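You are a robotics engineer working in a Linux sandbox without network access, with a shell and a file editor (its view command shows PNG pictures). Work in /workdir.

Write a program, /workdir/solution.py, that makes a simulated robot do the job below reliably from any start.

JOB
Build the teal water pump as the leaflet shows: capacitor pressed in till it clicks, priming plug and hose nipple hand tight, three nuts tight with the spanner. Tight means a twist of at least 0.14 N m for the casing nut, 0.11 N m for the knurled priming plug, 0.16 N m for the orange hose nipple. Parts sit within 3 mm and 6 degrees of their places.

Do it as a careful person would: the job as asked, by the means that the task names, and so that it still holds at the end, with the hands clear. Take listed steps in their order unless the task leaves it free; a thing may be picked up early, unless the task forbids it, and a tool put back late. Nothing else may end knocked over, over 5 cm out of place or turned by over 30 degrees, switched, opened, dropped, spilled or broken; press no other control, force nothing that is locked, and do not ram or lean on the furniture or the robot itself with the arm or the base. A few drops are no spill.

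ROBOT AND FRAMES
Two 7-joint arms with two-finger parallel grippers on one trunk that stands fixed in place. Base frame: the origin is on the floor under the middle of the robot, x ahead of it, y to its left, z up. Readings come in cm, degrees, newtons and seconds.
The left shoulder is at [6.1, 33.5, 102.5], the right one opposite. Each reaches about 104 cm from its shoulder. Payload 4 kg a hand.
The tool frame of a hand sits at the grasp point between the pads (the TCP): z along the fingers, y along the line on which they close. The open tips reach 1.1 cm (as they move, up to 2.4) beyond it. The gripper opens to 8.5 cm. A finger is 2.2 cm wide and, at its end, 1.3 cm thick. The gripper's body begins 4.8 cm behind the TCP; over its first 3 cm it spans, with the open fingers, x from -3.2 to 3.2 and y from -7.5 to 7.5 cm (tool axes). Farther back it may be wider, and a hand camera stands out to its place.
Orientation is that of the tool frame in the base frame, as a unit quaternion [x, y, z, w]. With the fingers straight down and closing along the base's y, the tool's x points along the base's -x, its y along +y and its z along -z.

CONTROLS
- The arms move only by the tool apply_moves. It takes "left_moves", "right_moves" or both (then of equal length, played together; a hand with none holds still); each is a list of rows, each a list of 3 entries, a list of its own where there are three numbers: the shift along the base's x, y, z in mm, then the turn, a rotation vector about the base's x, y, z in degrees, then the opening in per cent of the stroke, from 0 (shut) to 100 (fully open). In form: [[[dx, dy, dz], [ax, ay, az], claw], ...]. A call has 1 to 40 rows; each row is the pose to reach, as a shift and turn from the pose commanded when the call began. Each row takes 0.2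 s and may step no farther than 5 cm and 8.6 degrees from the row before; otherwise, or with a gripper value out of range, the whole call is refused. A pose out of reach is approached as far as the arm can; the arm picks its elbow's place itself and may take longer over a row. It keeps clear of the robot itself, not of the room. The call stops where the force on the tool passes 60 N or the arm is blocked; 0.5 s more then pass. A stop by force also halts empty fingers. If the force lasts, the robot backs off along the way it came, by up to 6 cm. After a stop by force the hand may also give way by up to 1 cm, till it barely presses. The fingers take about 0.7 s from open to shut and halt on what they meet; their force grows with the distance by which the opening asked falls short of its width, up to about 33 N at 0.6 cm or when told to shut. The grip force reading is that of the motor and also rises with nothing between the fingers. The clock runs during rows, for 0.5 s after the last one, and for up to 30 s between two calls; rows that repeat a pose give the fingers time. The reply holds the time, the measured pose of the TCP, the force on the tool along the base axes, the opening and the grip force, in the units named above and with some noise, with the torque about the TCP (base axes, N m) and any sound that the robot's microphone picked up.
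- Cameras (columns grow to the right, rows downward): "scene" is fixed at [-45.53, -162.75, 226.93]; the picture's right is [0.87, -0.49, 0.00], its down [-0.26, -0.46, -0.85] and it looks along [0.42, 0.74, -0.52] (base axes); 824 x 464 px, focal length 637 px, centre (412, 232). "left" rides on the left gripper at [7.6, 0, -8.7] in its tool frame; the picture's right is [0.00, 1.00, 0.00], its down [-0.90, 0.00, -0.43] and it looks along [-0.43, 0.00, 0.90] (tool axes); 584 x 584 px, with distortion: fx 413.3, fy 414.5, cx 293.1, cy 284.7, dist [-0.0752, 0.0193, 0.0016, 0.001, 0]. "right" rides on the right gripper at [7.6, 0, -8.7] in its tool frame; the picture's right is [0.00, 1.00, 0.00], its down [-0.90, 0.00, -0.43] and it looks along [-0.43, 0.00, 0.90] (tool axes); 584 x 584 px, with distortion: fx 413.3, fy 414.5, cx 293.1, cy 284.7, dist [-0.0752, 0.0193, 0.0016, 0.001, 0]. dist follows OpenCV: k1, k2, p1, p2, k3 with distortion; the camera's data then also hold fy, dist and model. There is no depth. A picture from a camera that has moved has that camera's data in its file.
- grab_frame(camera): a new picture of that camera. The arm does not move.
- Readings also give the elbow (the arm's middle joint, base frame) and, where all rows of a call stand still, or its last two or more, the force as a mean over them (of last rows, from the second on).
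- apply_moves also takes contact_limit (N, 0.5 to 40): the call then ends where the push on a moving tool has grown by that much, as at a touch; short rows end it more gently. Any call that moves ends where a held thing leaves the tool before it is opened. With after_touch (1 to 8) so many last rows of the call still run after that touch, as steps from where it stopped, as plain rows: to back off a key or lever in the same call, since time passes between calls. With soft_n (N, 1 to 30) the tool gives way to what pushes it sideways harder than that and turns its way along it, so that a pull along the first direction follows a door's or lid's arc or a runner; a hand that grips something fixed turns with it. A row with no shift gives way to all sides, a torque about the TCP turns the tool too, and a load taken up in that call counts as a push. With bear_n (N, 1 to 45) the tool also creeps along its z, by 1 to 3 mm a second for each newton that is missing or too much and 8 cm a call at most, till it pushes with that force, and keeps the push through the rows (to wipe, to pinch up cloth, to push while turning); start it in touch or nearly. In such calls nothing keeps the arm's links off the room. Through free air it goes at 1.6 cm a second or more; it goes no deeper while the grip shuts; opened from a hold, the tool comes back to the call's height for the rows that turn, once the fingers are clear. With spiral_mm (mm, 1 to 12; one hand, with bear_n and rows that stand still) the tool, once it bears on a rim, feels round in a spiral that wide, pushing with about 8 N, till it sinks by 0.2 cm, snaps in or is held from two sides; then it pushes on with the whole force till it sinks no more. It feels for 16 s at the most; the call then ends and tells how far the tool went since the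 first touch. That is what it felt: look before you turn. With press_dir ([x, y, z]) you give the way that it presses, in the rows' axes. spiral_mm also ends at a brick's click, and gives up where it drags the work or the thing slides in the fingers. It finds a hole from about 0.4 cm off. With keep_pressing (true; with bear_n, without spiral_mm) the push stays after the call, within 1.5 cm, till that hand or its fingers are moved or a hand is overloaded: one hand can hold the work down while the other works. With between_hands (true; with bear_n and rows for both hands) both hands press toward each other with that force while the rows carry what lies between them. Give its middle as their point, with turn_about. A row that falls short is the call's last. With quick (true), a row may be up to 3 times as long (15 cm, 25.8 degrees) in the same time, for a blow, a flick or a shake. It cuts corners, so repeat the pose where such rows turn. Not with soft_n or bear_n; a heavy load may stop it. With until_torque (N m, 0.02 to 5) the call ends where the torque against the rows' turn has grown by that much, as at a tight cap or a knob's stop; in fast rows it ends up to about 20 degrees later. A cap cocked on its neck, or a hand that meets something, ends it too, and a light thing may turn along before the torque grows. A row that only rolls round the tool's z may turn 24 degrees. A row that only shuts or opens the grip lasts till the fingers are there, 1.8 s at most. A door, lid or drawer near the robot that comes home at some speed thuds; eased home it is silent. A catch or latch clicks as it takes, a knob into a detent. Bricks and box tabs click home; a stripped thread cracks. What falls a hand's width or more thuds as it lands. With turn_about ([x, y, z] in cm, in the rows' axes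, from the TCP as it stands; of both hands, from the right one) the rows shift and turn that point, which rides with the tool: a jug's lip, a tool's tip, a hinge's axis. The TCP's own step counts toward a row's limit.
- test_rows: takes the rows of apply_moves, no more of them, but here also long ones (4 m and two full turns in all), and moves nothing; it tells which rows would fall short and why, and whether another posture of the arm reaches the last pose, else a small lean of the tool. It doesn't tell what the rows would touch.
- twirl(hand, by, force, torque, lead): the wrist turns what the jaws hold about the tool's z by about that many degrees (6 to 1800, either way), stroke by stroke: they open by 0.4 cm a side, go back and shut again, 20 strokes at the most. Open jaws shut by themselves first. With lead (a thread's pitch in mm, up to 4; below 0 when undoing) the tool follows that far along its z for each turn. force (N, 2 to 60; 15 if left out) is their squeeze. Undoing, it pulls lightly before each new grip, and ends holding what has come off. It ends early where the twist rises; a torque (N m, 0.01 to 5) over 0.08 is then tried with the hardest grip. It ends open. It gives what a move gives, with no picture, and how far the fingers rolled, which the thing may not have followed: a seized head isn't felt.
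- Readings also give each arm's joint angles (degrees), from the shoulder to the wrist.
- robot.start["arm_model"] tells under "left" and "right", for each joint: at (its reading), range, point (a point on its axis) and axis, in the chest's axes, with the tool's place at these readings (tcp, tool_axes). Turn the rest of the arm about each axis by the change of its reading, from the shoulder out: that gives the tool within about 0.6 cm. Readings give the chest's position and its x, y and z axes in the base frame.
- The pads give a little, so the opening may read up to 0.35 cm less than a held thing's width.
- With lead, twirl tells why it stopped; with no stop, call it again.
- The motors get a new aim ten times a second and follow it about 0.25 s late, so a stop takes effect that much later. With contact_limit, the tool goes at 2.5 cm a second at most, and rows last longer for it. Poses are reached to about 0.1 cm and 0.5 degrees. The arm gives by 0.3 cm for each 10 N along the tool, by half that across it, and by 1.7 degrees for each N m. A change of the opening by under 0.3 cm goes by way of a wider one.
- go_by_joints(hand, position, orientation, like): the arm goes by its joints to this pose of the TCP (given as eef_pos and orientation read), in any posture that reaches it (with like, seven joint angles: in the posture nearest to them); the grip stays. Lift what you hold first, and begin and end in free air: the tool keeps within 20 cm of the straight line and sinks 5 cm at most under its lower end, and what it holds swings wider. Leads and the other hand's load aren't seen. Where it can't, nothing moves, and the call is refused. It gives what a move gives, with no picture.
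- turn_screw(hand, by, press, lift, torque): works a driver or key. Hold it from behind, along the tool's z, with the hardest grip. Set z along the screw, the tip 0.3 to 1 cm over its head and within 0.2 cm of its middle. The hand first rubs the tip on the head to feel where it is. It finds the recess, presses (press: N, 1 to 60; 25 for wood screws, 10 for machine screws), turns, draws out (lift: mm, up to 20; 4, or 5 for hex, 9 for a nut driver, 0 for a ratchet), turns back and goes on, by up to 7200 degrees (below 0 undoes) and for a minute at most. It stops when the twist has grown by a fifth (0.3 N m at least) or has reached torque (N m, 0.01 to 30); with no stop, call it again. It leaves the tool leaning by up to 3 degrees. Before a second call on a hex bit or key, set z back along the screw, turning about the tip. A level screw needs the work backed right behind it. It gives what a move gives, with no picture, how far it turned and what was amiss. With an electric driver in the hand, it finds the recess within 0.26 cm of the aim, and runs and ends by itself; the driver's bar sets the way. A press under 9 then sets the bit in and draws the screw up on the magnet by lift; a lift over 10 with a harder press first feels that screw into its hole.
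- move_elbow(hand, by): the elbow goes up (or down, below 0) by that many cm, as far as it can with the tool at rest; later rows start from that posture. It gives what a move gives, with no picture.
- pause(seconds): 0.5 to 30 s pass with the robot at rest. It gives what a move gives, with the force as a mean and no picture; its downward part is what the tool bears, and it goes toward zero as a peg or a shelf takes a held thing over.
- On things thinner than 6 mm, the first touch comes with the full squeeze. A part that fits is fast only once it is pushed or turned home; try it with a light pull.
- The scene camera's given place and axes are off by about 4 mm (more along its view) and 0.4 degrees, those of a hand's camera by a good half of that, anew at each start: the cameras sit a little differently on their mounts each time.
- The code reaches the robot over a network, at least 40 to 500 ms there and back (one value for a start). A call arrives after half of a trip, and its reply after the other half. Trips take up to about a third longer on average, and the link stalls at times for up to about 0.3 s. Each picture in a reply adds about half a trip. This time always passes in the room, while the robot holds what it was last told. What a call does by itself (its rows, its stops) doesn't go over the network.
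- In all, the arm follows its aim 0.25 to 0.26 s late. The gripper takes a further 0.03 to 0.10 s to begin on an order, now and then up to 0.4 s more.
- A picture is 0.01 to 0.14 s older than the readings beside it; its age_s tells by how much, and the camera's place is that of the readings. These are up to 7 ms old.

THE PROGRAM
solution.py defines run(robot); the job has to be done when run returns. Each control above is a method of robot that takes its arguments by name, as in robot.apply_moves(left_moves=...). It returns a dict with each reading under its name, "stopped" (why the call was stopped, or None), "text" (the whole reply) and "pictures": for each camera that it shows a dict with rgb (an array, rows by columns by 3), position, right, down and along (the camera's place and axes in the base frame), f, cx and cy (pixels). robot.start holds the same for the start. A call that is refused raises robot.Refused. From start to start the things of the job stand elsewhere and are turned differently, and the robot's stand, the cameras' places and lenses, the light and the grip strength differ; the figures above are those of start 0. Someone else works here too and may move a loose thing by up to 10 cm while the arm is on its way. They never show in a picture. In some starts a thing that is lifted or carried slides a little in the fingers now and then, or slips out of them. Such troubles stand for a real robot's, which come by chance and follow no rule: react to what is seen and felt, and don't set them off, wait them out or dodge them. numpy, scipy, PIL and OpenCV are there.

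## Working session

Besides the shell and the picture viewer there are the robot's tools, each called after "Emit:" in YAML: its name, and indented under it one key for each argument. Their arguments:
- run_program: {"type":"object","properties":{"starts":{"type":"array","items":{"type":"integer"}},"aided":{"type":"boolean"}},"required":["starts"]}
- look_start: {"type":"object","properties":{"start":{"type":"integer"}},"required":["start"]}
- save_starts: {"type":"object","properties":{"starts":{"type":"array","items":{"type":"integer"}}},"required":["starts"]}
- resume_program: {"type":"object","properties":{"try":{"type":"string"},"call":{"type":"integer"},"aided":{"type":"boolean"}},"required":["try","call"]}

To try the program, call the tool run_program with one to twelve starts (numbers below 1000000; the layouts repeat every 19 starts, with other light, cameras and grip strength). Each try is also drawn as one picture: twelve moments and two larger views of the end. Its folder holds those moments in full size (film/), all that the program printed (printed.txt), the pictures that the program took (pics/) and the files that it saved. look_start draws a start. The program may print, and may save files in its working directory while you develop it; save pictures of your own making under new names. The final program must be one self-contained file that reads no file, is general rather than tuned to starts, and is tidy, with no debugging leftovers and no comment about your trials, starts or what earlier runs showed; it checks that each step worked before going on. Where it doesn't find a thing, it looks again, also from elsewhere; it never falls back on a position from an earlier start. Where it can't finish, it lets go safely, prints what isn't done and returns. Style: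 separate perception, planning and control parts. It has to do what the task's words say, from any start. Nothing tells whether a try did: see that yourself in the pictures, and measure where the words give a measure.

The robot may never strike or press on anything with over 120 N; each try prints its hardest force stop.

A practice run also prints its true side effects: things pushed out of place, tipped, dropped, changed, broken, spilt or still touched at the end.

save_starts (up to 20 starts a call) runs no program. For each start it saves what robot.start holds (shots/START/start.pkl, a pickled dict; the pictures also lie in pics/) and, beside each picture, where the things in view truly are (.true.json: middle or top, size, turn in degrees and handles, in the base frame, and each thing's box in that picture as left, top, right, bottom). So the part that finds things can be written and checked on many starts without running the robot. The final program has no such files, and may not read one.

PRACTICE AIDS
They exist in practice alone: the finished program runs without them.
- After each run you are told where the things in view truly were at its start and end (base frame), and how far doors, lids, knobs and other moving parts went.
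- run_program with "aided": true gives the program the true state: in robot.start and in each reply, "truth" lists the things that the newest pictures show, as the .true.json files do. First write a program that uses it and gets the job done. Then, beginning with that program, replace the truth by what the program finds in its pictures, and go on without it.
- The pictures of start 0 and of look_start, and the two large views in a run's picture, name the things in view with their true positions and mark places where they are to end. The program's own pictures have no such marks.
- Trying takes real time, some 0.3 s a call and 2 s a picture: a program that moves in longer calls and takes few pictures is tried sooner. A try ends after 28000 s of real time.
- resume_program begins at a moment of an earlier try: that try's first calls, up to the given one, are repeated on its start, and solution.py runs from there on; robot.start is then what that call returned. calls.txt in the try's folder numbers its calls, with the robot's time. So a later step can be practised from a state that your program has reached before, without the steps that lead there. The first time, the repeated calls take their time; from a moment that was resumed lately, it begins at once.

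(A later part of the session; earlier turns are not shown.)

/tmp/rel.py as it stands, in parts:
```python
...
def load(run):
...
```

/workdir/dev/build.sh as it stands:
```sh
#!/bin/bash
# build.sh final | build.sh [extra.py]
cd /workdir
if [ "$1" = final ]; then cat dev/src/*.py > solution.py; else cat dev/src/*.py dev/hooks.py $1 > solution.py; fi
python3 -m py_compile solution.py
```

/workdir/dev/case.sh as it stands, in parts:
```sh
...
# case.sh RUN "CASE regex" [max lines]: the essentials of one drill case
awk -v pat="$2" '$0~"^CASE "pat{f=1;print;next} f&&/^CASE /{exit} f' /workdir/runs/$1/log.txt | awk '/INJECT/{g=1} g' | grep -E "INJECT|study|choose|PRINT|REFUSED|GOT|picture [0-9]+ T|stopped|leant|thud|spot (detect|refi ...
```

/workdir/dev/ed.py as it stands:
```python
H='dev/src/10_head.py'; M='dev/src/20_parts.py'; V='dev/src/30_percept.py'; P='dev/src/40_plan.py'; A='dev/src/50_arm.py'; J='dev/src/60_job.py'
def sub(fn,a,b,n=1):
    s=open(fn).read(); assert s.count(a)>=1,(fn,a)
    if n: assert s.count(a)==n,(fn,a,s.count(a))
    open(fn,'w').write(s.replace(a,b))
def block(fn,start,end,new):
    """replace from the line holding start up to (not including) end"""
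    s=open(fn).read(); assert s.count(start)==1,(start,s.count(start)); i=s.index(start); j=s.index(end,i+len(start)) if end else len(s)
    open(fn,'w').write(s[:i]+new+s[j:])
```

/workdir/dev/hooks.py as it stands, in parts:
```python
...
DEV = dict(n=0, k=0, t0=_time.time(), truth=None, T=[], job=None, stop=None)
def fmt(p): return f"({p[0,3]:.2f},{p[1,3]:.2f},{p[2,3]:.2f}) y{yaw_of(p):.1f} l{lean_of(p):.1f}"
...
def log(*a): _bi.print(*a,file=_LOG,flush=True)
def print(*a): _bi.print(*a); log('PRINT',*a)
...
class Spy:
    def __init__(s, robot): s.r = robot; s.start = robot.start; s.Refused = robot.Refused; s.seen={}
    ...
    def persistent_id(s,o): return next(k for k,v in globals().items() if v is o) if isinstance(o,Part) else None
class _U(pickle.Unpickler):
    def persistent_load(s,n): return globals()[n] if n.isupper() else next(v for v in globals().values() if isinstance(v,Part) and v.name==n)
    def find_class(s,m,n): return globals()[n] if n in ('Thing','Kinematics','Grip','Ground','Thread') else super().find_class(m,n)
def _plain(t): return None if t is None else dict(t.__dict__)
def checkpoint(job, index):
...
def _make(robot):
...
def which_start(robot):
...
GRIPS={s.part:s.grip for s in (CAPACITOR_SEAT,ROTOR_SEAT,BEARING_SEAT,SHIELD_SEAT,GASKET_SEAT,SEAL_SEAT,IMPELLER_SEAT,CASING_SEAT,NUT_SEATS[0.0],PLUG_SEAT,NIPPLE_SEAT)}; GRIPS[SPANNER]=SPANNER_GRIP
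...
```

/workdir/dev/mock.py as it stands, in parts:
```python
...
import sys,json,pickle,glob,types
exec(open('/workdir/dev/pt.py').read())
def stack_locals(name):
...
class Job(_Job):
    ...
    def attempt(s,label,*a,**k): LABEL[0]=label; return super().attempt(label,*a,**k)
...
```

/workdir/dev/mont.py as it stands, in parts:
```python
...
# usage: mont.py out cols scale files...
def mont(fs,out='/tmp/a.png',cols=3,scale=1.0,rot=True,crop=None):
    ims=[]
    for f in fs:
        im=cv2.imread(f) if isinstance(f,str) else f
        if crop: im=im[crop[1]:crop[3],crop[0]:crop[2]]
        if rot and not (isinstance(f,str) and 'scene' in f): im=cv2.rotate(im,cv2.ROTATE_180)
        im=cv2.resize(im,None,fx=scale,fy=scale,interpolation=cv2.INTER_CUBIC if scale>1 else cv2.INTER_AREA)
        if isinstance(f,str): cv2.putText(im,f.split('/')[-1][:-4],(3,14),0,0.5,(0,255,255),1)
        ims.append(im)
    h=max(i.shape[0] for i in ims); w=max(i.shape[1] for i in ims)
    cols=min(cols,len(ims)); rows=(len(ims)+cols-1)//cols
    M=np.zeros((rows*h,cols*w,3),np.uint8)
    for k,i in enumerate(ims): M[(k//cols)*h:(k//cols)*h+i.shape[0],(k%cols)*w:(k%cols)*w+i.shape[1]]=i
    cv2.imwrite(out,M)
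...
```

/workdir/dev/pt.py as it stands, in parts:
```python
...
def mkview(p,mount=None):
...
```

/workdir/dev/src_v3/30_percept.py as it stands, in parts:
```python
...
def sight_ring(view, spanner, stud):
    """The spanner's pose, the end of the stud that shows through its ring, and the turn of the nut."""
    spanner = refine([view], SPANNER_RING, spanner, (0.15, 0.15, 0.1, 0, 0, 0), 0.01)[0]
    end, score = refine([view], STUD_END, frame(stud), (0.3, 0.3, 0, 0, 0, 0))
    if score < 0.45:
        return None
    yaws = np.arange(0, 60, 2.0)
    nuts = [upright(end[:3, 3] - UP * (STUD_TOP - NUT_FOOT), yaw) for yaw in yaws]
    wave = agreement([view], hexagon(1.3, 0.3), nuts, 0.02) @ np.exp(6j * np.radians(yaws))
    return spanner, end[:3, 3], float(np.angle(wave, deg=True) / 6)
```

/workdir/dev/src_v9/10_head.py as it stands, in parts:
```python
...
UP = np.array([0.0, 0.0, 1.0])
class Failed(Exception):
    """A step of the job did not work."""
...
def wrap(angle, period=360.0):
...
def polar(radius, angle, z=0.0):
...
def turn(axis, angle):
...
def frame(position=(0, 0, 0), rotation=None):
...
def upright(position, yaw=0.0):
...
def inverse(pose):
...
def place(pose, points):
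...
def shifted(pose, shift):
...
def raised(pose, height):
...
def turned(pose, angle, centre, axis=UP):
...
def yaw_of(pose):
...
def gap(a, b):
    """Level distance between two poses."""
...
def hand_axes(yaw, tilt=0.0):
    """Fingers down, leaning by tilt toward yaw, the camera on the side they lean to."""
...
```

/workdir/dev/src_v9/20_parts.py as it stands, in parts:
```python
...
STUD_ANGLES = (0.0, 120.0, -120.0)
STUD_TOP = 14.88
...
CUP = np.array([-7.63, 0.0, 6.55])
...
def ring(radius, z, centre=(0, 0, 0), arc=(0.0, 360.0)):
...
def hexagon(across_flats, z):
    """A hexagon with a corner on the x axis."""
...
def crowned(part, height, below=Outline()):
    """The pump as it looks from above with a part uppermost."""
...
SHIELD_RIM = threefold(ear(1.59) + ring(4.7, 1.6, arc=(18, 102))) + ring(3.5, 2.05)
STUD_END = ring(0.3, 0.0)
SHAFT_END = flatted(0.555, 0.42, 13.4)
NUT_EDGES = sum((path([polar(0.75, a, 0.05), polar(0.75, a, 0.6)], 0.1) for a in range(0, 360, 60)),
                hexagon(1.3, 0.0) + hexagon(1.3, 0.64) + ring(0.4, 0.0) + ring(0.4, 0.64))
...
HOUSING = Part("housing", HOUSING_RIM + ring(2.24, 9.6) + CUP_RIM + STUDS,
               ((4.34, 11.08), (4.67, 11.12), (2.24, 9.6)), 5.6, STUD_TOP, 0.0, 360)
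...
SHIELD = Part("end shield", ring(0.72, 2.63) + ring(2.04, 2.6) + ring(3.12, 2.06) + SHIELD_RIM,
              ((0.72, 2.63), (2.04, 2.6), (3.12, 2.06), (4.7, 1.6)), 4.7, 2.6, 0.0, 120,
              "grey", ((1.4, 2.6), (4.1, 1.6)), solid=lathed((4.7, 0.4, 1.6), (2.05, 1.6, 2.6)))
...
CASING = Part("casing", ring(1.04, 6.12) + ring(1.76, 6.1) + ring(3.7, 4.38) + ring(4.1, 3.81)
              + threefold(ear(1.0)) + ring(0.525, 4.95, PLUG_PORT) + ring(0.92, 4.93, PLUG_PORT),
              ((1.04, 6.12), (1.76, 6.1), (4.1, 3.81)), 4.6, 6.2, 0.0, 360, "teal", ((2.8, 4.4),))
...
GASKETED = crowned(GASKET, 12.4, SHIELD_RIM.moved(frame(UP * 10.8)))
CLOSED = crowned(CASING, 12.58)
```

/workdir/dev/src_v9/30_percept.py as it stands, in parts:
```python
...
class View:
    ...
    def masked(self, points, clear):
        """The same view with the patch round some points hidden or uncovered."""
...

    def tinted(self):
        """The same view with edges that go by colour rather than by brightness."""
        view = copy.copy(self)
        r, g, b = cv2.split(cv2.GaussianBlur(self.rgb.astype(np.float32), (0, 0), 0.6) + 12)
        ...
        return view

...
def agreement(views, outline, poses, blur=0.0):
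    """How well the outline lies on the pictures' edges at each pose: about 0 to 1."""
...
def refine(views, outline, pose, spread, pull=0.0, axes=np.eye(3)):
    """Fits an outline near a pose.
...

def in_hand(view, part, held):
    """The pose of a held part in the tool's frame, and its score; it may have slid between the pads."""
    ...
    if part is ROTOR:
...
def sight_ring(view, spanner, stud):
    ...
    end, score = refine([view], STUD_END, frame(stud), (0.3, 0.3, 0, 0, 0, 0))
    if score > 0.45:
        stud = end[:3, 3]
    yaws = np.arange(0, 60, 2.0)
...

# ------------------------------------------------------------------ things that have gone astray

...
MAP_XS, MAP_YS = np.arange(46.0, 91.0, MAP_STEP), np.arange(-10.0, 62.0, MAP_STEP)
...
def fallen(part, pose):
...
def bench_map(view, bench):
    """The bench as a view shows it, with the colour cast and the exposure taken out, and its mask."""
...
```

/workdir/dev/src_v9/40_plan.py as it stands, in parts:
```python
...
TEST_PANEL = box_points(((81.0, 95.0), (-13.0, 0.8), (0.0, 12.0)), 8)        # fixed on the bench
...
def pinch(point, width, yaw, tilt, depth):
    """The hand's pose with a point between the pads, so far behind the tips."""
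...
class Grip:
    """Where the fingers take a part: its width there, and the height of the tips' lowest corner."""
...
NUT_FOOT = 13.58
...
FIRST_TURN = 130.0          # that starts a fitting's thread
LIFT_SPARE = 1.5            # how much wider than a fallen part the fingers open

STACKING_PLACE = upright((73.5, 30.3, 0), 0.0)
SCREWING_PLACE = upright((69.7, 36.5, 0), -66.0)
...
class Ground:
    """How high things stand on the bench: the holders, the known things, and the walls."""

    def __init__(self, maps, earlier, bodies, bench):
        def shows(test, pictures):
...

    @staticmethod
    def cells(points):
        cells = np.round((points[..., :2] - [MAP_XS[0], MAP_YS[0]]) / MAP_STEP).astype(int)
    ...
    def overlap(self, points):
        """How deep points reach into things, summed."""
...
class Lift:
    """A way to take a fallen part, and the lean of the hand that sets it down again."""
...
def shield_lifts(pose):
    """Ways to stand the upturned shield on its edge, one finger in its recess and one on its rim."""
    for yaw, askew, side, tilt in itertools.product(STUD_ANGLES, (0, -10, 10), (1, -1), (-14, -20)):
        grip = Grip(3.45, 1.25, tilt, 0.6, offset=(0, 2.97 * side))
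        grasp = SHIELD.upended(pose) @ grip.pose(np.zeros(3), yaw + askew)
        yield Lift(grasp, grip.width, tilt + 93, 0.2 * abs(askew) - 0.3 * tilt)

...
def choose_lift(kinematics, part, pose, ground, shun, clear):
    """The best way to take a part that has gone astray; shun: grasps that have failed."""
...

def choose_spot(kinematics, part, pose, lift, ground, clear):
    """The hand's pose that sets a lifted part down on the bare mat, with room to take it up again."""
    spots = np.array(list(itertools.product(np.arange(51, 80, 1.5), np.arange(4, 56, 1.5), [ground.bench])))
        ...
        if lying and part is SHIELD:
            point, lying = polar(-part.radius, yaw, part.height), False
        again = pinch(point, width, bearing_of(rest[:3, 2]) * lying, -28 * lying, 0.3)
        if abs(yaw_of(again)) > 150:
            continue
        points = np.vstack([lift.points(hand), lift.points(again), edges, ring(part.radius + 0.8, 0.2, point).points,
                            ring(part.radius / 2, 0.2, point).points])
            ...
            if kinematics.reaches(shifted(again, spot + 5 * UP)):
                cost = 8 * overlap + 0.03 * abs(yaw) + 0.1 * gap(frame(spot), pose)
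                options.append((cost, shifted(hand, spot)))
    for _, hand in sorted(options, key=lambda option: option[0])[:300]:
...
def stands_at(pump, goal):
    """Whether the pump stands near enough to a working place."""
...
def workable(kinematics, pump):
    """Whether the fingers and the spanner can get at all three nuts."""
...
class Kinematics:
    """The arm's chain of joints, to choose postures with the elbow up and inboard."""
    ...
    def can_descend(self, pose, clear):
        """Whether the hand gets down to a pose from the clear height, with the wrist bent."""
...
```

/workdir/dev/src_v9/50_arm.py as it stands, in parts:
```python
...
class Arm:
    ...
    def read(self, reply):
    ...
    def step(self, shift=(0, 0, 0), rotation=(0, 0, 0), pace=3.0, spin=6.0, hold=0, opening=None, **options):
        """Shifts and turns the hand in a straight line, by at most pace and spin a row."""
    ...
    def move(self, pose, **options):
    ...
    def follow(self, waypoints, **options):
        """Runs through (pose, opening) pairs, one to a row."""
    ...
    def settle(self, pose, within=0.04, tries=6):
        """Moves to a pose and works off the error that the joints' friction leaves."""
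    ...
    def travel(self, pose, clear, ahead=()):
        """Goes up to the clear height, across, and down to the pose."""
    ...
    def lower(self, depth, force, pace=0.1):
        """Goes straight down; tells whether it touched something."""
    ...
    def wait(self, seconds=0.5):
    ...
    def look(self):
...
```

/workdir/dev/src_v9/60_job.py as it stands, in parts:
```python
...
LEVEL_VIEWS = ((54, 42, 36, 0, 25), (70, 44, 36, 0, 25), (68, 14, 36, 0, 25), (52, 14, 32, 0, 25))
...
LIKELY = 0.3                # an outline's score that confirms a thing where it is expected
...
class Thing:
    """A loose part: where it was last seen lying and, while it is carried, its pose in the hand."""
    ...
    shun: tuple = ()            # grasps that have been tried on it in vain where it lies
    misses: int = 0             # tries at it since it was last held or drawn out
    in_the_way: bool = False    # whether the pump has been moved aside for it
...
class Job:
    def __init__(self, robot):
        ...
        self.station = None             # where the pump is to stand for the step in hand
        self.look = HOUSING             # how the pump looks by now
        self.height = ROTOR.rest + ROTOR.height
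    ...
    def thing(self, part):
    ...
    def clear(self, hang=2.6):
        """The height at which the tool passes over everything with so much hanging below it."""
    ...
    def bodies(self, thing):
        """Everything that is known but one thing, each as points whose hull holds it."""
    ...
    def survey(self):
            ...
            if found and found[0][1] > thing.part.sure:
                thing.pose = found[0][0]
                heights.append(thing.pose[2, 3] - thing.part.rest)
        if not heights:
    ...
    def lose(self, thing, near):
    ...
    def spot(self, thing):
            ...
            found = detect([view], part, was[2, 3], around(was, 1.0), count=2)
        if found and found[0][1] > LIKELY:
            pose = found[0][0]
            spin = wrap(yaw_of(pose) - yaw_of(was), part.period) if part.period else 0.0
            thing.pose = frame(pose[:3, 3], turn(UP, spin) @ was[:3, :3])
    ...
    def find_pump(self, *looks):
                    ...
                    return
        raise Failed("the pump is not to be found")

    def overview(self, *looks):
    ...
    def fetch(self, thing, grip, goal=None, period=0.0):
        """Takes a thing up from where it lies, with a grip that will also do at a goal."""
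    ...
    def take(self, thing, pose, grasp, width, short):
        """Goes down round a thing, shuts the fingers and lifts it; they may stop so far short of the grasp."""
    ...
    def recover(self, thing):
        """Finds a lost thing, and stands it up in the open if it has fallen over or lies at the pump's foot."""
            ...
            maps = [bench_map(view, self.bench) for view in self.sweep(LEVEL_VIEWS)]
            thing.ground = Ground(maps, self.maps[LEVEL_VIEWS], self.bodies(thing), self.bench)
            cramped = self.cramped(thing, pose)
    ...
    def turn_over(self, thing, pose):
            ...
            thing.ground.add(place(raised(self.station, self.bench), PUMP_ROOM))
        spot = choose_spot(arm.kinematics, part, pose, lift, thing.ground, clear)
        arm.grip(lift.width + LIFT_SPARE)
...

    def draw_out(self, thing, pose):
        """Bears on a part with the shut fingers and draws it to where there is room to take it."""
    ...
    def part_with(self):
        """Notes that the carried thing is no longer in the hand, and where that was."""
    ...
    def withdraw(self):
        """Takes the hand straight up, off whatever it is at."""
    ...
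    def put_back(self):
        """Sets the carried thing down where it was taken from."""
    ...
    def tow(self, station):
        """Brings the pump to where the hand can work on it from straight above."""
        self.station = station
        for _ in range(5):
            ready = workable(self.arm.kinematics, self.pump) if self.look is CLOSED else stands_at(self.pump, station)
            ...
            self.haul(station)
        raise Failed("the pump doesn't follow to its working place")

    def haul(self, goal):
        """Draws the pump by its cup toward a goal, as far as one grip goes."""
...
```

```bash
cd /workdir && sed -n '372,470p' runs/034_start111/log.txt | grep -E "STEP|PRINT|find_pump|sight_pump|r0.0 c0 |\[[23][0-9]\]" | sed -E "s/ apply / /; s/ +t[0-9]+\.[0-9] / /; s/ g[0-9.]+ e[0-9]+//; s/T\[[^]]*\]//" | cut -c1-170; sed -n '/^def tow_path/,/^def [a-z_]*(/p;/^def workable/,/^def [a-z_]*(/p;/^def stands_at/,/^def [a-z_]*(/p' dev/src/40_plan.py; sed -n '135,150p' runs/034_start111/log.txt | cut -c1-330; sed -n '150,200p' dev/hooks.py
```

```text
STEP 8 fitting the casing call 317 real 1065 cpu 103
    sight_pump refine (73.66,30.38,74.03) y0.4 l0.0 d[-0.03 -0.01  0.  ] dy0.1 s0.54
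#325 [2] [0.0,0.0,0.0] r0.0 c0 -> [65.37,30.26,80.52] y5.5 l28.2 F[0.6,1.2,0.5]M[-0.08,0.18,0.14]  w3.68 
    find_pump detect pump (74.10,31.61,74.03) y-28.3 l0.0 s0.61 | (63.17,32.02,74.03) y27.7 l0.0 s0.08
    find_pump refine (74.10,31.61,74.03) y-28.3 l0.0 d[0. 0. 0.] dy-0.0 s0.61
    sight_pump refine (74.12,31.58,74.03) y-28.0 l0.0 d[ 0.02 -0.04  0.  ] dy0.3 s0.46
#338 [2] [0.0,0.0,0.0] r0.0 c0 -> [66.73,35.37,80.39] y-14.4 l28.0 F[0.1,0.0,0.2]M[-0.11,0.38,0.02]  w3.66 
    find_pump detect pump (70.55,35.73,74.03) y58.8 l0.0 s0.61 | (61.90,33.26,74.03) y-54.1 l0.0 s0.06
    find_pump refine (70.55,35.73,74.03) y-61.2 l0.0 d[ 0. -0.  0.] dy0.0 s0.61
    sight_pump refine (70.55,35.73,74.03) y-61.0 l0.0 d[0.   0.01 0.  ] dy0.2 s0.50
#351 [2] [0.0,0.0,0.0] r0.0 c0 -> [66.42,42.88,80.47] y-46.1 l28.0 F[-0.1,-0.1,-0.2]M[-0.09,0.03,0.39]  w3.64 
    find_pump detect pump (70.41,35.95,74.03) y57.0 l0.0 s0.61 | (61.80,32.77,74.03) y5.5 l0.0 s0.08
    find_pump refine (70.41,35.95,74.03) y-63.0 l0.0 d[0. 0. 0.] dy-0.0 s0.61
    sight_pump refine (70.37,35.89,74.03) y-62.8 l0.0 d[-0.04 -0.05  0.  ] dy0.2 s0.46
#364 [2] [0.0,0.0,0.0] r0.0 c0 -> [66.46,43.23,80.53] y-48.0 l28.0 F[1.5,1.4,-0.3]M[1.0,0.88,0.14]  w3.61 
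    find_pump detect pump (70.39,35.92,74.03) y57.0 l0.0 s0.61 | (61.83,32.67,74.03) y49.8 l0.0 s0.09
    find_pump refine (70.39,35.92,74.03) y-63.0 l0.0 d[-0.  0.  0.] dy0.0 s0.61
    sight_pump refine (70.39,35.93,74.03) y-62.8 l0.0 d[-0.    0.01  0.  ] dy0.2 s0.47
#377 [2] [0.0,0.0,0.0] r0.0 c0 -> [66.52,43.18,80.51] y-48.0 l28.2 F[-0.1,0.2,-0.6]M[0.27,0.19,0.06]  w3.61 
    find_pump detect pump (70.35,35.96,74.03) y56.9 l0.0 s0.61 | (61.84,32.63,74.03) y5.9 l0.0 s0.07
    find_pump refine (70.36,35.96,74.03) y-63.1 l0.0 d[0. 0. 0.] dy0.0 s0.61
PRINT fitting the casing: the pump doesn't follow to its working place
    sight_pump refine (70.33,35.95,74.03) y-63.0 l0.0 d[-0.02 -0.    0.  ] dy0.1 s0.48
#390 [2] [0.0,0.0,0.0] r0.0 c0 -> [66.5,43.24,80.47] y-47.9 l28.2 F[2.2,-0.3,-0.8]M[1.46,-0.12,0.25]  w3.66 
    find_pump detect pump (70.36,35.98,74.03) y56.9 l0.0 s0.62 | (61.81,32.71,74.03) y50.1 l0.0 s0.08
    find_pump refine (70.37,35.98,74.03) y-63.1 l0.0 d[ 0. -0.  0.] dy0.0 s0.61
    sight_pump refine (70.35,35.91,74.03) y-62.8 l0.0 d[-0.02 -0.07  0.  ] dy0.3 s0.47
#403 [2] [0.0,0.0,0.0] r0.0 c0 -> [66.47,43.23,80.46] y-47.7 l28.2 F[1.8,2.0,-0.1]M[1.0,0.65,0.04]  w3.63 
def tow_path(start, goal):
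    """Poses of the pump while it is drawn by its cup like a trailer: swivel, roll, swivel."""
    goal = upright([*goal[:2, 3], start[2, 3]], yaw_of(goal))
    first, last = place(start, TOW_PIVOT), place(goal, TOW_PIVOT)
    heading = yaw_of(start) + wrap(bearing_of(first - last) - yaw_of(start), 180)
    corners = [start, goal]
    if abs(place(inverse(start), last)[1]) > 1.6:
        corners[1:1] = [upright(pivot - turn(UP, heading) @ TOW_PIVOT, heading) for pivot in (first, last)]
    poses = []
    for a, b in zip(corners, corners[1:]):
        count = 1 + int(np.linalg.norm(place(b, CUP) - place(a, CUP)) / 0.5)
        poses += [between(a, b, (k + 1) / count) for k in range(count)]
    return list(itertools.takewhile(lambda p: abs(wrap(yaw_of(p) - yaw_of(start))) <= TOW_TURN, poses))[:37]


def stands_at(pump, goal):
def stands_at(pump, goal):
    """Whether the pump stands near enough to a working place."""
    x, y = (pump - goal)[:2, 3]
    return -0.8 < x < 0.65 and abs(y) < 2.2 and abs(wrap(yaw_of(pump) - yaw_of(goal))) < 5.5


def workable(kinematics, pump):
def workable(kinematics, pump):
    """Whether the fingers and the spanner can get at all three nuts."""
    hands = [nut_hand(place(pump, polar(STUD_CIRCLE, angle)), yaw_of(pump) + angle) for angle in STUD_ANGLES]
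    return (gap(pump, SCREWING_PLACE) < 4.0 and abs(wrap(yaw_of(pump) - yaw_of(SCREWING_PLACE))) < 16
            and all(kinematics.reaches(raised(hand, 2.0)) for hand in hands)
            and all(spanner_sweep(kinematics, pump, angle) for angle in STUD_ANGLES))


def wiggle(start, centre, radius):
#107 apply [6] [-0.1,-0.1,-27.0] r0.0 c56 {'contact_limit': 6} t228.3 -> [57.58,42.94,79.1] y0.1 l0.3 F[0.3,-0.1,0.0] T[0.02,0.0,0.03] w4.87 g0.0 e34 
#108 apply [7] [0.0,0.0,-16.5] r0.0 c56 {'contact_limit': 5} t230.3 -> [57.52,42.9,77.48] y0.1 l0.2 F[-0.4,0.5,-0.2] T[-0.03,-0.01,0.02] w4.87 g0.1 e35 
#109 apply [4] [0.0,0.0,0.0] r0.0 c56  t231.7 -> [57.51,42.9,77.48] y0.1 l0.2 F[-0.4,0.0,0.3]M[0.06,-0.22,-0.02] T[0.02,0.0,0.02] w4.87 g0.0 e35 
#110 apply [2] [0.0,0.0,0.0] r0.0 c0  t232.9 -> [57.51,42.9,77.49] y0.1 l0.2 F[-0.5,0.6,0.0]M[0.28,0.04,0.43] T[0.0,-0.01,0.01] w3.2 g39.1 e35 
#111 apply [3] [0.0,0.0,30.0] r0.0 c0  t234.1 -> [57.6,42.91,80.54] y0.1 l0.2 F[0.6,0.0,0.6] T[0.01,0.03,0.01] w2.55 g1.7 e34 
PRINT fitting the bearing: it slipped out of the fingers
#113 apply [8] [0.0,0.0,40.0] r0.0 c0 {'contact_limit': 8} t235.9 -> [57.55,42.89,80.47] y0.1 l0.3 F[-0.6,-0.1,-0.6] T[0.01,0.02,-0.01] w0.0 g27.8 e34 stopped in row 1 (left hand): the held thing left the tool; the commanded pose is now the measured one
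PRINT fitting the bearing: a move was cut short
#114 apply [8] [0.0,0.0,40.0] r0.0 c0 {'contact_limit': 8} t238.1 -> [57.61,42.92,84.51] y0.1 l0.2 F[-0.7,0.0,0.4] T[0.03,0.02,0.06] w0.0 g27.7 e34 
#115 apply [2] [0.0,0.0,0.0] r0.0 c100  t239.9 -> [57.61,42.93,84.5] y0.1 l0.2 F[0.1,0.4,-0.1]M[0.05,0.09,-0.07] T[0.0,0.0,-0.04] w8.47 g0.0 e34 
#116 apply [4] [0.6,0.4,100.6] r0.1 c100  t241.3 -> [57.57,42.92,94.5] y0.0 l0.1 F[-0.9,0.6,0.2] T[0.0,-0.04,-0.01] w8.47 g0.1 e33 
#117 go_by   t244.1 -> [53.66,43.53,94.51] y0.1 l25.4 F[-0.4,0.3,-1.0] T[-0.02,0.0,0.06] w8.47 g0.1 e29 
#118 apply [28] [0.0,0.0,-135.5] r0.0 c100 {'contact_limit': 12} t250.4 -> [53.68,43.52,80.97] y0.1 l25.3 F[0.1,-0.3,-0.6] T[-0.04,-0.03,0.01] w8.47 g0.0 e33 
#120 picture 21 
#121 apply [5] [0.0,-0.1,135.5] r0.2 c100  t253.3 -> [53.67,43.6,94.56] y0.1 l25.4 F[0.3,0.3,-0.6] T[-0.04,0.02,-0.03] w8.47 g0.0 e28 
#122 go_by   t254.6 -> [56.32,48.67,94.54] y0.1 l25.3 F[-0.5,-0.5,-0.2] T[-0.02,0.01,0.01] w8.47 g0.1 e30 
        n=7; k=rng.integers(0,n); pts=[(between(arm.aim,end,(i+1)/n),w if i>=k else 0) for i in range(n)]
    else:
        g=Ground(job.maps[LEVEL_VIEWS],job.maps[LEVEL_VIEWS],job.bodies(thing),job.bench); ring_=np.vstack([ring(r,0.1).points for r in (1,2,3,4.5)])
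        spots=[np.array([x,y,job.bench]) for x in np.arange(56,76,1.0) for y in np.arange(10,50,1.0)]
        spot=min(spots,key=lambda s:g.overlap(ring_+s)+3*rng.random())
        pose=frame(spot+UP*mode[1],hand_axes(rng.uniform(-30,30),mode[0])); arm.travel(pose,job.clear(9),[pose]); k=0; pts=[(pose,w+1)]
    arm.follow(pts+[(pts[-1][0],pts[-1][1])]*3)
    job.lose(thing,pts[min(k+1,len(pts)-1)][0]@thing.held@frame(UP*min(thing.part.height/2,4.2))); job.carried=None; arm.wait(2)
    log('INJECT',thing.part.name,mode,k,'near',np.round(thing.near[:3,3],1))
def invert(job,thing):
    global level_lifts
    keep=level_lifts; pose=thing.pose
    def fake(part,p):
        for yaw in STUD_ANGLES: yield Lift(p@Grip(4.15,2.08,-4).pose(np.zeros(3),yaw),4.15,86,0)
    level_lifts=fake; thing.ground=Ground(job.maps[LEVEL_VIEWS],job.maps[LEVEL_VIEWS],job.bodies(thing),job.bench)
    try: job.turn_over(thing,pose)
    finally: level_lifts=keep; thing.shun=(); thing.misses=0
    log('INJECT invert')
def drills(robot,plan,seed,limit=2700,station=None):
    job=_make(robot); arm=job.arm; rng=np.random.default_rng(seed)
    for s in job.steps()[:2]: job.attempt(*s)
    if station is not None: job.attempt('tow',job.tow,station)
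    for part,mode in plan:
        if _time.time()-DEV['t0']>limit: break
        thing=next((t for t in job.things if t.part is part),None); grip=GRIPS[part]
        if thing is None: continue
        def get(grip=grip):
            job.tow(job.station)
            if not job.carried: job.fetch(thing,grip)
        log('CASE',part.name,mode,'call',DEV['n'],'real',round(_time.time()-DEV['t0']))
        try:
            job.attempt('first',get,replace(grip,tilt=mode[2],low=grip.low+0.1) if len(mode)==3 else grip,tries=2); (job.put_back(),invert(job,thing)) if mode=='invert' else inject(job,mode,rng); job.withdraw()
            job.attempt('again',get,tries=9)
            log('GOT',part.name,fmt(arm.pose@thing.held),'mid',np.round(place(arm.pose@thing.held,UP*part.height/2),2),'call',DEV['n'])
            job.attempt('back',job.put_back,tries=2)
        except Exception as e:
            log('CASEFAIL',part.name,repr(e) if isinstance(e,Failed) else _tb.format_exc())
            try:
                if job.carried: job.put_back()
            except Exception: job.carried=None; arm.load=0; arm.grip(STROKE)
            job.things.remove(thing); job.withdraw()
    job.sweep(LEVEL_VIEWS[:1])
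```

```bash
cd /workdir && cat > /tmp/ed1.py <<'E'
exec(open('dev/ed.py').read())
# the closed pump is not threefold
sub(M,'''CLOSED = crowned(CASING, 12.58)''','''CLOSED = replace(crowned(CASING, 12.58, ring(1.48, 10.0, CUP)), period=360)''')
sub(M,'''STUD_END = ring(0.3, 0.0)
''','''STUD_END = ring(0.3, 0.0)
STUD_IN_NUT = STUD_END + hexagon(1.3, -0.72)
''')
block(J,'''                    pose = found[0][0]
                    options = [turned(pose, a''','''                    return
        raise Failed("the pump is not to be found")''','''                    self.pump = least_turned(view, look, found[0][0], self.pump)
''')
sub(V,'''def in_hand(view, part, held):''','''def least_turned(view, look, pose, was):
    """The pump's pose, of those that its three studs allow, that best agrees with a view and with its last turn."""
    fits = [refine([view], look.outline, turned(pose, a, pose[:3, 3]), (0.3, 0.3, 0, 0, 0, 2))
            for a in ((0.0,) if look is HOUSING else STUD_ANGLES)]
    return max(fits, key=lambda fit: fit[1] - abs(wrap(yaw_of(fit[0]) - yaw_of(was))) / 1500)[0]


def in_hand(view, part, held):''')
block(V,'''    if score > 0.45:
        stud = end[:3, 3]''','''# ------------------------------------------------------------------ things that have gone astray''','''    if score < 0.45:
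        nut, score = nut_through(view, spanner, stud)
        return (spanner, nut[:3, 3], yaw_of(nut)) if score > 0.28 else None
    yaws = np.arange(0, 60, 2.0)
    nuts = [upright(end[:3, 3] - UP * (STUD_TOP - NUT_FOOT), yaw) for yaw in yaws]
    wave = np.mean(agreement([view], hexagon(1.3, 0.3), nuts, 0.02) * np.exp(6j * np.radians(yaws)))
    return spanner, end[:3, 3], float(np.angle(wave, deg=True) / 6)


def nut_through(view, spanner, stud):
    """The fit of a nut and its stud together, for when the stud's end alone is faint."""
    hole = view.through(place(spanner, ring(0.64, 0.8).points))
    steps = np.arange(-0.4, 0.41, 0.05)
    options = [upright(stud + [x, y, 0], yaw) for x, y, yaw in itertools.product(steps, steps, range(0, 60, 5))]
    pose = options[agreement([hole], STUD_IN_NUT, options, 0.02).argmax()]
    return refine([hole], STUD_IN_NUT, pose, (0.05, 0.05, 0, 0, 0, 4))


''')
sub(V,'''    def tinted(self):''','''    def through(self, points):
        """The same view with all hidden but the patch round some points."""
        view = copy.copy(self)
        view.clear = np.zeros_like(self.clear)
        return view.masked(points, True)

    def tinted(self):''')
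# a poor match after a miss is looked at anew
sub(J,'''        if found and found[0][1] > LIKELY:
            pose = found[0][0]
            spin =''','''        if found and found[0][1] > (part.sure if thing.misses > 1 else LIKELY):
            pose = found[0][0]
            spin =''')
# towing that has come to a stand
sub(J,'''        self.look = HOUSING ''','''        self.slack = 0.0                # allowed on that place once the pump follows no nearer
        self.look = HOUSING ''')
block(J,'''        self.station = station
        for _ in range(5):''','''        raise Failed("the pump doesn't follow''','''        self.station, kinematics = station, self.arm.kinematics
        for _ in range(5):
            was = self.pump
            ready = workable(kinematics, was) if self.look is CLOSED else stands_at(was, station, self.slack)
            if ready or any(thing.in_the_way for thing in self.things):
                return
            if self.carried:
                self.put_back()
            self.haul(station)
            self.slack = 0.5 * (gap(self.pump, was) < 0.35)
''')
sub(P,'''def stands_at(pump, goal):''','''def stands_at(pump, goal, slack):''')
sub(P,'''return -0.8 < x < 0.65 and abs(y) < 2.2 and abs(wrap(yaw_of(pump) - yaw_of(goal))) < 5.5''','''return abs(x + 0.075) < 0.725 + slack and abs(y) < 2.2 and abs(wrap(yaw_of(pump) - yaw_of(goal))) < 5.5 + 3 * slack''')
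# ground without the thing itself
block(P,'''    def __init__(self, maps, earlier, bodies, bench):''','''    @staticmethod
    def cells(points):''','''    def __init__(self, maps, earlier, bodies, own, bench):
        """own: points of the thing that is to be taken, which is no obstacle."""
        def shows(test, pictures):
            return np.any([test(image) & clear for image, clear in pictures], 0)

        holders = ~shows(is_mat, maps) & (~shows(is_mat, earlier) | shows(is_wood, maps))
        holders &= ~self.under(own) | shows(is_wood, maps + earlier)
        heights = 1.5 * cv2.medianBlur(holders.astype(np.uint8), 5)
        heights[MAP_XS > 88.0] = heights[:, MAP_YS > 60.0] = 99.0
        self.bench, self.tops = bench, bench + heights
        for points in (*bodies, TEST_PANEL + UP * bench):
            self.add(points)

    def add(self, points):
        self.tops = np.maximum(self.tops, self.under(points) * points[:, 2].max())

    def under(self, points):
        """The cells that the hull of some points covers, with a margin."""
        hull = cv2.convexHull(self.cells(points)[:, ::-1].astype(np.int32))
        return cv2.dilate(cv2.fillConvexPoly(np.zeros((len(MAP_XS), len(MAP_YS))), hull, 1), np.ones((7, 7))) > 0

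''')
sub(J,'''            thing.ground = Ground(maps, self.maps[LEVEL_VIEWS], self.bodies(thing), self.bench)''','''            thing.ground = Ground(maps, self.maps[LEVEL_VIEWS], self.bodies(thing), place(pose, part.body), self.bench)''')
sub(P,'''(1, -1), (-14, -20)):
        grip = Grip(3.45, 1.25, tilt''','''(1, -1), (-12, -17)):
        grip = Grip(3.45, 1.17, tilt''')
sub(P,'''tilt + 93, 0.2 * abs(askew) - 0.3 * tilt)''','''tilt + 92, 0.2 * abs(askew) - 1.5 * tilt)''')
sub(P,'''def choose_spot(kinematics, part, pose, lift, ground, clear):
    """The hand's pose that sets a lifted part down on the bare mat, with room to take it up again."""''','''def choose_spot(kinematics, part, pose, lift, ground, shun, clear):
    """The hand's pose that sets a lifted part down on the bare mat, with room to take it up again.

    shun: such poses that have been used for it before.
    """''')
sub(P,'''            point, lying = polar(-part.radius, yaw, part.height), False
''','''            point, lying = polar(-part.radius, yaw, part.height), False
            ears = place(rest, ring(part.extent + 0.3, 1.0).points) - origin
            way_out = [lift.points(shifted(hand, polar(-back, yaw, -0.4))) for back in np.linspace(0, EDGE_CLEAR, 3)]
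            edges = np.vstack([edges, ears[ears[:, 2] > 1.7], *way_out])
''')
sub(P,'''                cost = 8 * overlap + 0.03 * abs(yaw) + 0.1 * gap(frame(spot), pose)
                options.append((cost, shifted(hand, spot)))''','''                setting = shifted(hand, spot)
                cost = 8 * overlap + 0.03 * abs(yaw) + 0.1 * gap(frame(spot), pose)
                options.append((cost + 3 * sum(gap(setting, used) < 2.5 for used in shun), setting))''')
sub(P,'''LIFT_SPARE = 1.5            # how much wider than a fallen part the fingers open
''','''LIFT_SPARE = 1.5            # how much wider than a fallen part the fingers open
EDGE_CLEAR = 3.5            # how far they draw back from the shield that stands on its edge
''')
sub(J,'''    misses: int = 0 ''','''    spots: tuple = ()           # the hand's poses that have set it down in the open
    misses: int = 0 ''')
block(J,'''        spot = choose_spot(''','''    def draw_out(self''','''        spot = choose_spot(arm.kinematics, part, pose, lift, thing.ground, thing.spots, clear)
        on_edge = part is SHIELD and fallen(part, pose)
        arm.grip(lift.width + LIFT_SPARE)
        arm.travel(raised(lift.grasp, 4.0), clear, [lift.grasp])
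        arm.settle(raised(lift.grasp, 2.5), 0.06, 2)
        self.take(thing, pose, lift.grasp, lift.width, 0.5)
        thing.in_the_way = False
        if not on_edge or arm.width > lift.width - 0.25:
            arm.travel(raised(spot, 4.0), clear, [spot])
            arm.settle(raised(spot, 1.2), 0.1, 2)
        if on_edge and arm.width <= lift.width - 0.25:
            raise Failed("it has shifted in the fingers")
        thing.spots += (spot,)
        arm.lower(2.0, 3, 0.08)
        if on_edge and arm.pose[2, 3] > spot[2, 3] + 0.3:
            arm.lower(arm.pose[2, 3] - spot[2, 3] + 0.8, 4, 0.08)
            if arm.pose[2, 3] > spot[2, 3] + 0.5:
                raise Failed("it doesn't get down to the bench")
        self.part_with()
        arm.grip(lift.width + LIFT_SPARE)
        if on_edge:
            self.topple(thing)
        arm.step(UP * 4.0, pace=0.5)

    def topple(self, thing):
        """Lets go of the shield, which stands on its edge, so that it tips toward the hand and onto its foot."""
        arm, yaw, back = self.arm, yaw_of(self.arm.pose), -self.arm.pose[:3, 2]
        hook = pinch(thing.near[:3, 3] + polar(3.0, yaw, 4.3), 0.0, yaw, 30.0, 0.0)
        self.lose(thing, shifted(thing.near, polar(-4.7, yaw)))
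        arm.step(EDGE_CLEAR * back, pace=0.3, hold=3)
        if arm.force[2] < -1.0:         # it has come along and rests on a finger
            arm.lower(1.2, 4)
            arm.step(7.0 * back, pace=7.0, hold=3, quick=True)
            return
        arm.travel(raised(hook, 3.0), self.clear(), [hook])
        arm.grip(0.0)
        arm.move(hook, pace=0.5, contact_limit=5)
        arm.step(polar(-5.5, yaw, 1.0), pace=0.4, contact_limit=8)

''')
E
python3 /tmp/ed1.py && dev/build.sh final && cat > /tmp/t3.py <<'E'
exec(open('dev/pt.py').read())
import re
src=open('dev/hooks.py').read(); exec(src[src.index('class _U'):src.index('def _plain')])
def case(run,ck,pics,pose,old):
    st=_U(open(f'runs/{run}/ck/{ck}.pkl','rb')).load(); S=load(run)
    job=Job.__new__(Job); job.__dict__.update(st['job']); job.things=[Thing(**t) for t in st['things']]; job.carried=None
    K=Kinematics.__new__(Kinematics); K.__dict__.update(st['kin'])
    earlier=[(i.astype(np.float32),c) for i,c in pickle.load(open(f'runs/{run}/maps.pkl','rb'))[LEVEL_VIEWS]]
    maps=[bench_map(mkview(S[i]),job.bench) for i in pics]; th=job.thing(SHIELD)
    g=Ground(maps,earlier,job.bodies(th),place(pose,SHIELD.body),job.bench); clear=job.clear(7.7); t=time.time()
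    lift=choose_lift(K,SHIELD,pose,g,(),clear); spots=()
    im=cv2.cvtColor(np.clip((g.tops-job.bench)*60,0,255).astype(np.uint8),cv2.COLOR_GRAY2BGR)
    for k in range(3):
        spot=choose_spot(K,SHIELD,pose,lift,g,spots,clear); spots+=(spot,); rest=spot@inverse(lift.grasp)@pose
        print(run,'lift',np.round(lift.grasp[:3,3],1),round(yaw_of(lift.grasp)),lift.tilt,'spot',fmt(spot),'shield',fmt(rest),'hand overlap',round(g.overlap(lift.points(raised(spot,-0.4))),2),round(time.time()-t,1))
        if k==0:
            for c in g.cells(np.vstack([lift.points(spot),place(rest,SHIELD.outline.points)])): cv2.circle(im,(int(c[1]),int(c[0])),1,(0,0,255),-1)
    return im[::-1,::-1]
def up(x,y,z,yaw): return frame([x,y,z],turn(UP,yaw)@turn([1,0,0],180))
a=case('034_start110','0132',(44,45,46,47),up(65.94,42.87,76.67,-28.1),0)
L=open('runs/034_start105/log.txt').read().split('\n'); pics=[int(l.split()[2]) for l in L[320:330] if 'picture' in l]
b=case('034_start105','0140',pics,up(80.84,46.31,76.66,-2.9),0)
cv2.imwrite('/tmp/a.png',np.hstack([a,b]))
E
python3 /tmp/t3.py
```

```text
034_start110 lift [67.7 45.3 77.7] -28 80 spot (72.91,47.47,79.08) yaw 0.0 lean 100.0 shield (74.00,44.50,78.76) yaw 180.0 lean 88.0 hand overlap 0.0 4.6
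034_start110 lift [67.7 45.3 77.7] -28 80 spot (70.52,49.58,79.08) yaw 20.0 lean 100.0 shield (72.56,47.16,78.76) yaw -160.0 lean 88.0 hand overlap 0.05 8.0
034_start110 lift [67.7 45.3 77.7] -28 80 spot (69.02,46.58,79.08) yaw 20.0 lean 100.0 shield (71.06,44.16,78.76) yaw -160.0 lean 88.0 hand overlap 0.0 11.8
034_start105 lift [78.4 48.1 77.7] -133 80 spot (75.91,43.03,79.09) yaw 0.0 lean 100.0 shield (77.00,46.00,78.77) yaw 88.3 lean 88.0 hand overlap 0.0 3.6
034_start105 lift [78.4 48.1 77.7] -133 80 spot (75.91,46.03,79.09) yaw 0.0 lean 100.0 shield (77.00,49.00,78.77) yaw 88.3 lean 88.0 hand overlap 0.0 7.6
034_start105 lift [78.4 48.1 77.7] -133 80 spot (72.91,43.03,79.09) yaw 0.0 lean 100.0 shield (74.00,46.00,78.77) yaw 88.3 lean 88.0 hand overlap 0.0 12.5
```

View /tmp/a.png

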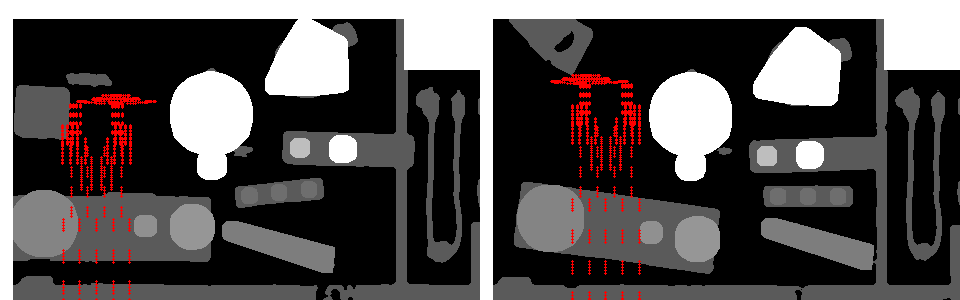

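```bash
cd /workdir && sed -i 's/g=Ground(job.maps\[LEVEL_VIEWS\],job.maps\[LEVEL_VIEWS\],job.bodies(thing),job.bench)/g=Ground(job.maps[LEVEL_VIEWS],job.maps[LEVEL_VIEWS],job.bodies(thing),place(thing.home,thing.part.body),job.bench)/' dev/hooks.py && cat > dev/e035.py <<'E'
DEV['limit']=2050
def invert(job,thing):
    """from the boss grip, stands it on its edge and draws it over onto its back"""
    arm=job.arm; pose=thing.pose; clear=job.clear(7.7)
    g=Ground(job.maps[LEVEL_VIEWS],job.maps[LEVEL_VIEWS],job.bodies(thing),place(pose,SHIELD.body),job.bench)
    lifts_=[Lift(pose@Grip(4.15,2.08,-10).pose(np.zeros(3),yaw),4.15,80,0) for yaw in STUD_ANGLES]
    lift=min((l for l in lifts_ if arm.kinematics.can_descend(l.grasp,clear)),key=lambda l:abs(yaw_of(l.grasp)))
    spot=choose_spot(arm.kinematics,SHIELD,pose,lift,g,(),clear)
    arm.grip(lift.width+1.5); arm.travel(raised(lift.grasp,4.0),clear,[lift.grasp]); arm.settle(raised(lift.grasp,2.5),0.06,2)
    job.take(thing,pose,lift.grasp,lift.width,0.5)
    arm.travel(raised(spot,4.0),clear,[spot]); arm.settle(raised(spot,2.0),0.1,2); arm.lower(3.0,3,0.1)
    job.part_with(); arm.grip(lift.width+1.5); job.topple(thing); arm.step(UP*4.0,pace=0.5); thing.shun=(); thing.misses=0
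    log('INJECT invert')
def toss(job,thing,rng,near_board):
    arm=job.arm; job.fetch(thing,replace(GRIPS[SHIELD],tilt=-22,low=2.1))
    p=np.array([rng.uniform(66,69) if near_board else rng.uniform(70,75),rng.uniform(44,47),job.bench+rng.uniform(8.5,10)])
    pose=frame(p,hand_axes(rng.uniform(-15,15),80)); arm.travel(pose,job.clear(9),[pose]); arm.load=0
    job.part_with(); arm.follow([(pose,6.0)]*2+[(shifted(pose,[-4,0,2]),6.0),(shifted(pose,[-7,0,4]),6.0)]); arm.wait(1.5)
    job.lose(thing,shifted(thing.near,[-2,0,0])); log('INJECT toss')
def body(robot):
    k=which_start(robot) or 0; rng=np.random.default_rng(k)
    job=_make(robot); arm=job.arm; steps=job.steps()
    job.attempt(*steps[0]); job.attempt(*steps[2]); thing=job.thing(SHIELD)
    def get():
        job.tow(job.station)
        if not job.carried: job.fetch(thing,GRIPS[SHIELD])
    for n in range(6):
        if _time.time()-DEV['t0']>1330: break
        mode=('invert','toss','tossb')[(k+n)%3]
        log('CASE',mode,'call',DEV['n'],'real',round(_time.time()-DEV['t0']))
        def upset():
            if job.carried: job.put_back()
            if thing.pose is None: job.recover(thing)
            invert(job,thing) if mode=='invert' else toss(job,thing,rng,mode=='tossb')
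        try:
            DEV['last']; job.attempt('upset',upset,tries=3); job.withdraw()
            job.attempt('again',job.recover,thing,tries=5)
            log('GOT',fmt(thing.pose),'call',DEV['n'])
        except Exception as e:
            log('CASEFAIL',repr(e) if isinstance(e,(Failed,GaveUp)) else _tb.format_exc()); break
DEV['body']=body
E
dev/build.sh dev/e035.py && grep -n "class GaveUp\|class Failed\|class Dropped" -A1 dev/src/10_head.py; cat dev/mock.py | head -40
```

```text
19:class Failed(Exception):
20-    """A step of the job did not work."""
--
23:class GaveUp(Exception):
24-    """There is no use in trying a step any longer."""
--
27:class Dropped(Failed):
28-    """The held thing has left the fingers."""
# kinematic mock: checks code paths, reach and elbow on all layouts.  python3 dev/mock.py 0 1 2
import sys,json,pickle,glob,types
exec(open('/workdir/dev/pt.py').read())
def stack_locals(name):
    f=sys._getframe()
    while f:
        if f.f_code.co_name==name: return f.f_locals
        f=f.f_back
class Mock:
    class Refused(Exception): pass
    def __init__(s,k):
        s.start=pickle.load(open(f'/workdir/shots/{k}/start.pkl','rb')); st=s.start
        s.kin=Kinematics(st['arm_model']['left'],np.array(st['chest position']))
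        s.q=np.array(st['left_joint angles']); s.pose=frame(st['left_eef_pos'],Rotation.from_quat(st['left_orientation']).as_matrix()); s.w=8.5; s.n=0; s.rows=0; s.elbow=0; s.stretch=(0,''); s.tw=0; s.wrist=(0,'')
        seen={}
        for fn in glob.glob(f'/workdir/shots/{k}/pics/*.true.json'):
            for t in json.load(open(fn))['things']: seen[(t['name'],tuple(t['centre']))]=t
        s.world=true_poses(types.SimpleNamespace(truth=list(seen.values())))
        have=[q for q,p in s.world]
        for q,p in ((SPANNER,upright((52,15.7,75.3),-85)),(CAPACITOR,upright((69,4,75.8))),(NIPPLE,upright((70,11,74.9))),(PLUG,upright((70,17,75))),(CASING,upright((82,14,74))),(ROTOR,upright((80,56,75.6)))):
            if q not in have: s.world.append((q,p))
        s.world+=[(NUT,upright((62,y,75.2))) for y in (10,14.5,19)[:3-have.count(NUT)]]
    def reply(s,stopped=None,text=''):
        s.n+=1
        return {'t':s.n,'left_eef_pos':s.pose[:3,3].copy(),'left_orientation':Rotation.from_matrix(s.pose[:3,:3]).as_quat(),'left_width':s.w,'left_joint angles':s.q,'left_force':[0,0,-3 if stack_locals('start_thread') and not stack_locals('set_on') else 0],'left_wrist_torque':[0,0,s.tw],'stopped':stopped,'text':text+' snap'}
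    def goto(s,p):
        for _ in range(4): s.q=s.q+s.kin.correction(s.q,p,1)[0]
        s.pose=p; pts=s.kin.forward(s.q)[1]; s.elbow=max(s.elbow,pts[3,1]); s.wrist=max(s.wrist,(round(pts[5,1],1),LABEL[0]) if s.n>26 else (0,'')); s.stretch=max(s.stretch,(round(float(np.linalg.norm(place(p,[0,0,-WRIST_BACK])-s.kin.shoulder)),1),LABEL[0]))
        if pts[5,1]>54.5 and "-v" in sys.argv: print(LABEL[0],[f.function for f in __import__("inspect").stack()[3:8]],fmt(p),np.round(pts[5],1))
        if (s.q<s.kin.range[:,0]).any() or (s.q>s.kin.range[:,1]).any(): s.lim=getattr(s,'lim',0)+1; s.lim<3 and print('JOINT LIMIT',LABEL[0],np.round(s.q))
    def go_by_joints(s,hand,position,orientation,like=None):
        if hand=='left': s.q=np.array(like); s.goto(frame(position,Rotation.from_quat(orientation).as_matrix()))
        return s.reply()
    def move_elbow(s,**k): print('ELBOW',LABEL[0]); return s.reply()
    def pause(s,seconds): return s.reply()
    def grab_frame(s,camera): return {'pictures':{'left':None}}
    def twirl(s,**k): return s.reply('the twist rose to the torque','rose to the torque')
    def apply_moves(s,left_moves,**k):
        assert 1<=len(left_moves)<=40,len(left_moves); base=s.pose; prev=base; g=3 if k.get('quick') else 1; s.rows+=len(left_moves)
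        so=stack_locals('set_on'); job=JOB[0]
```

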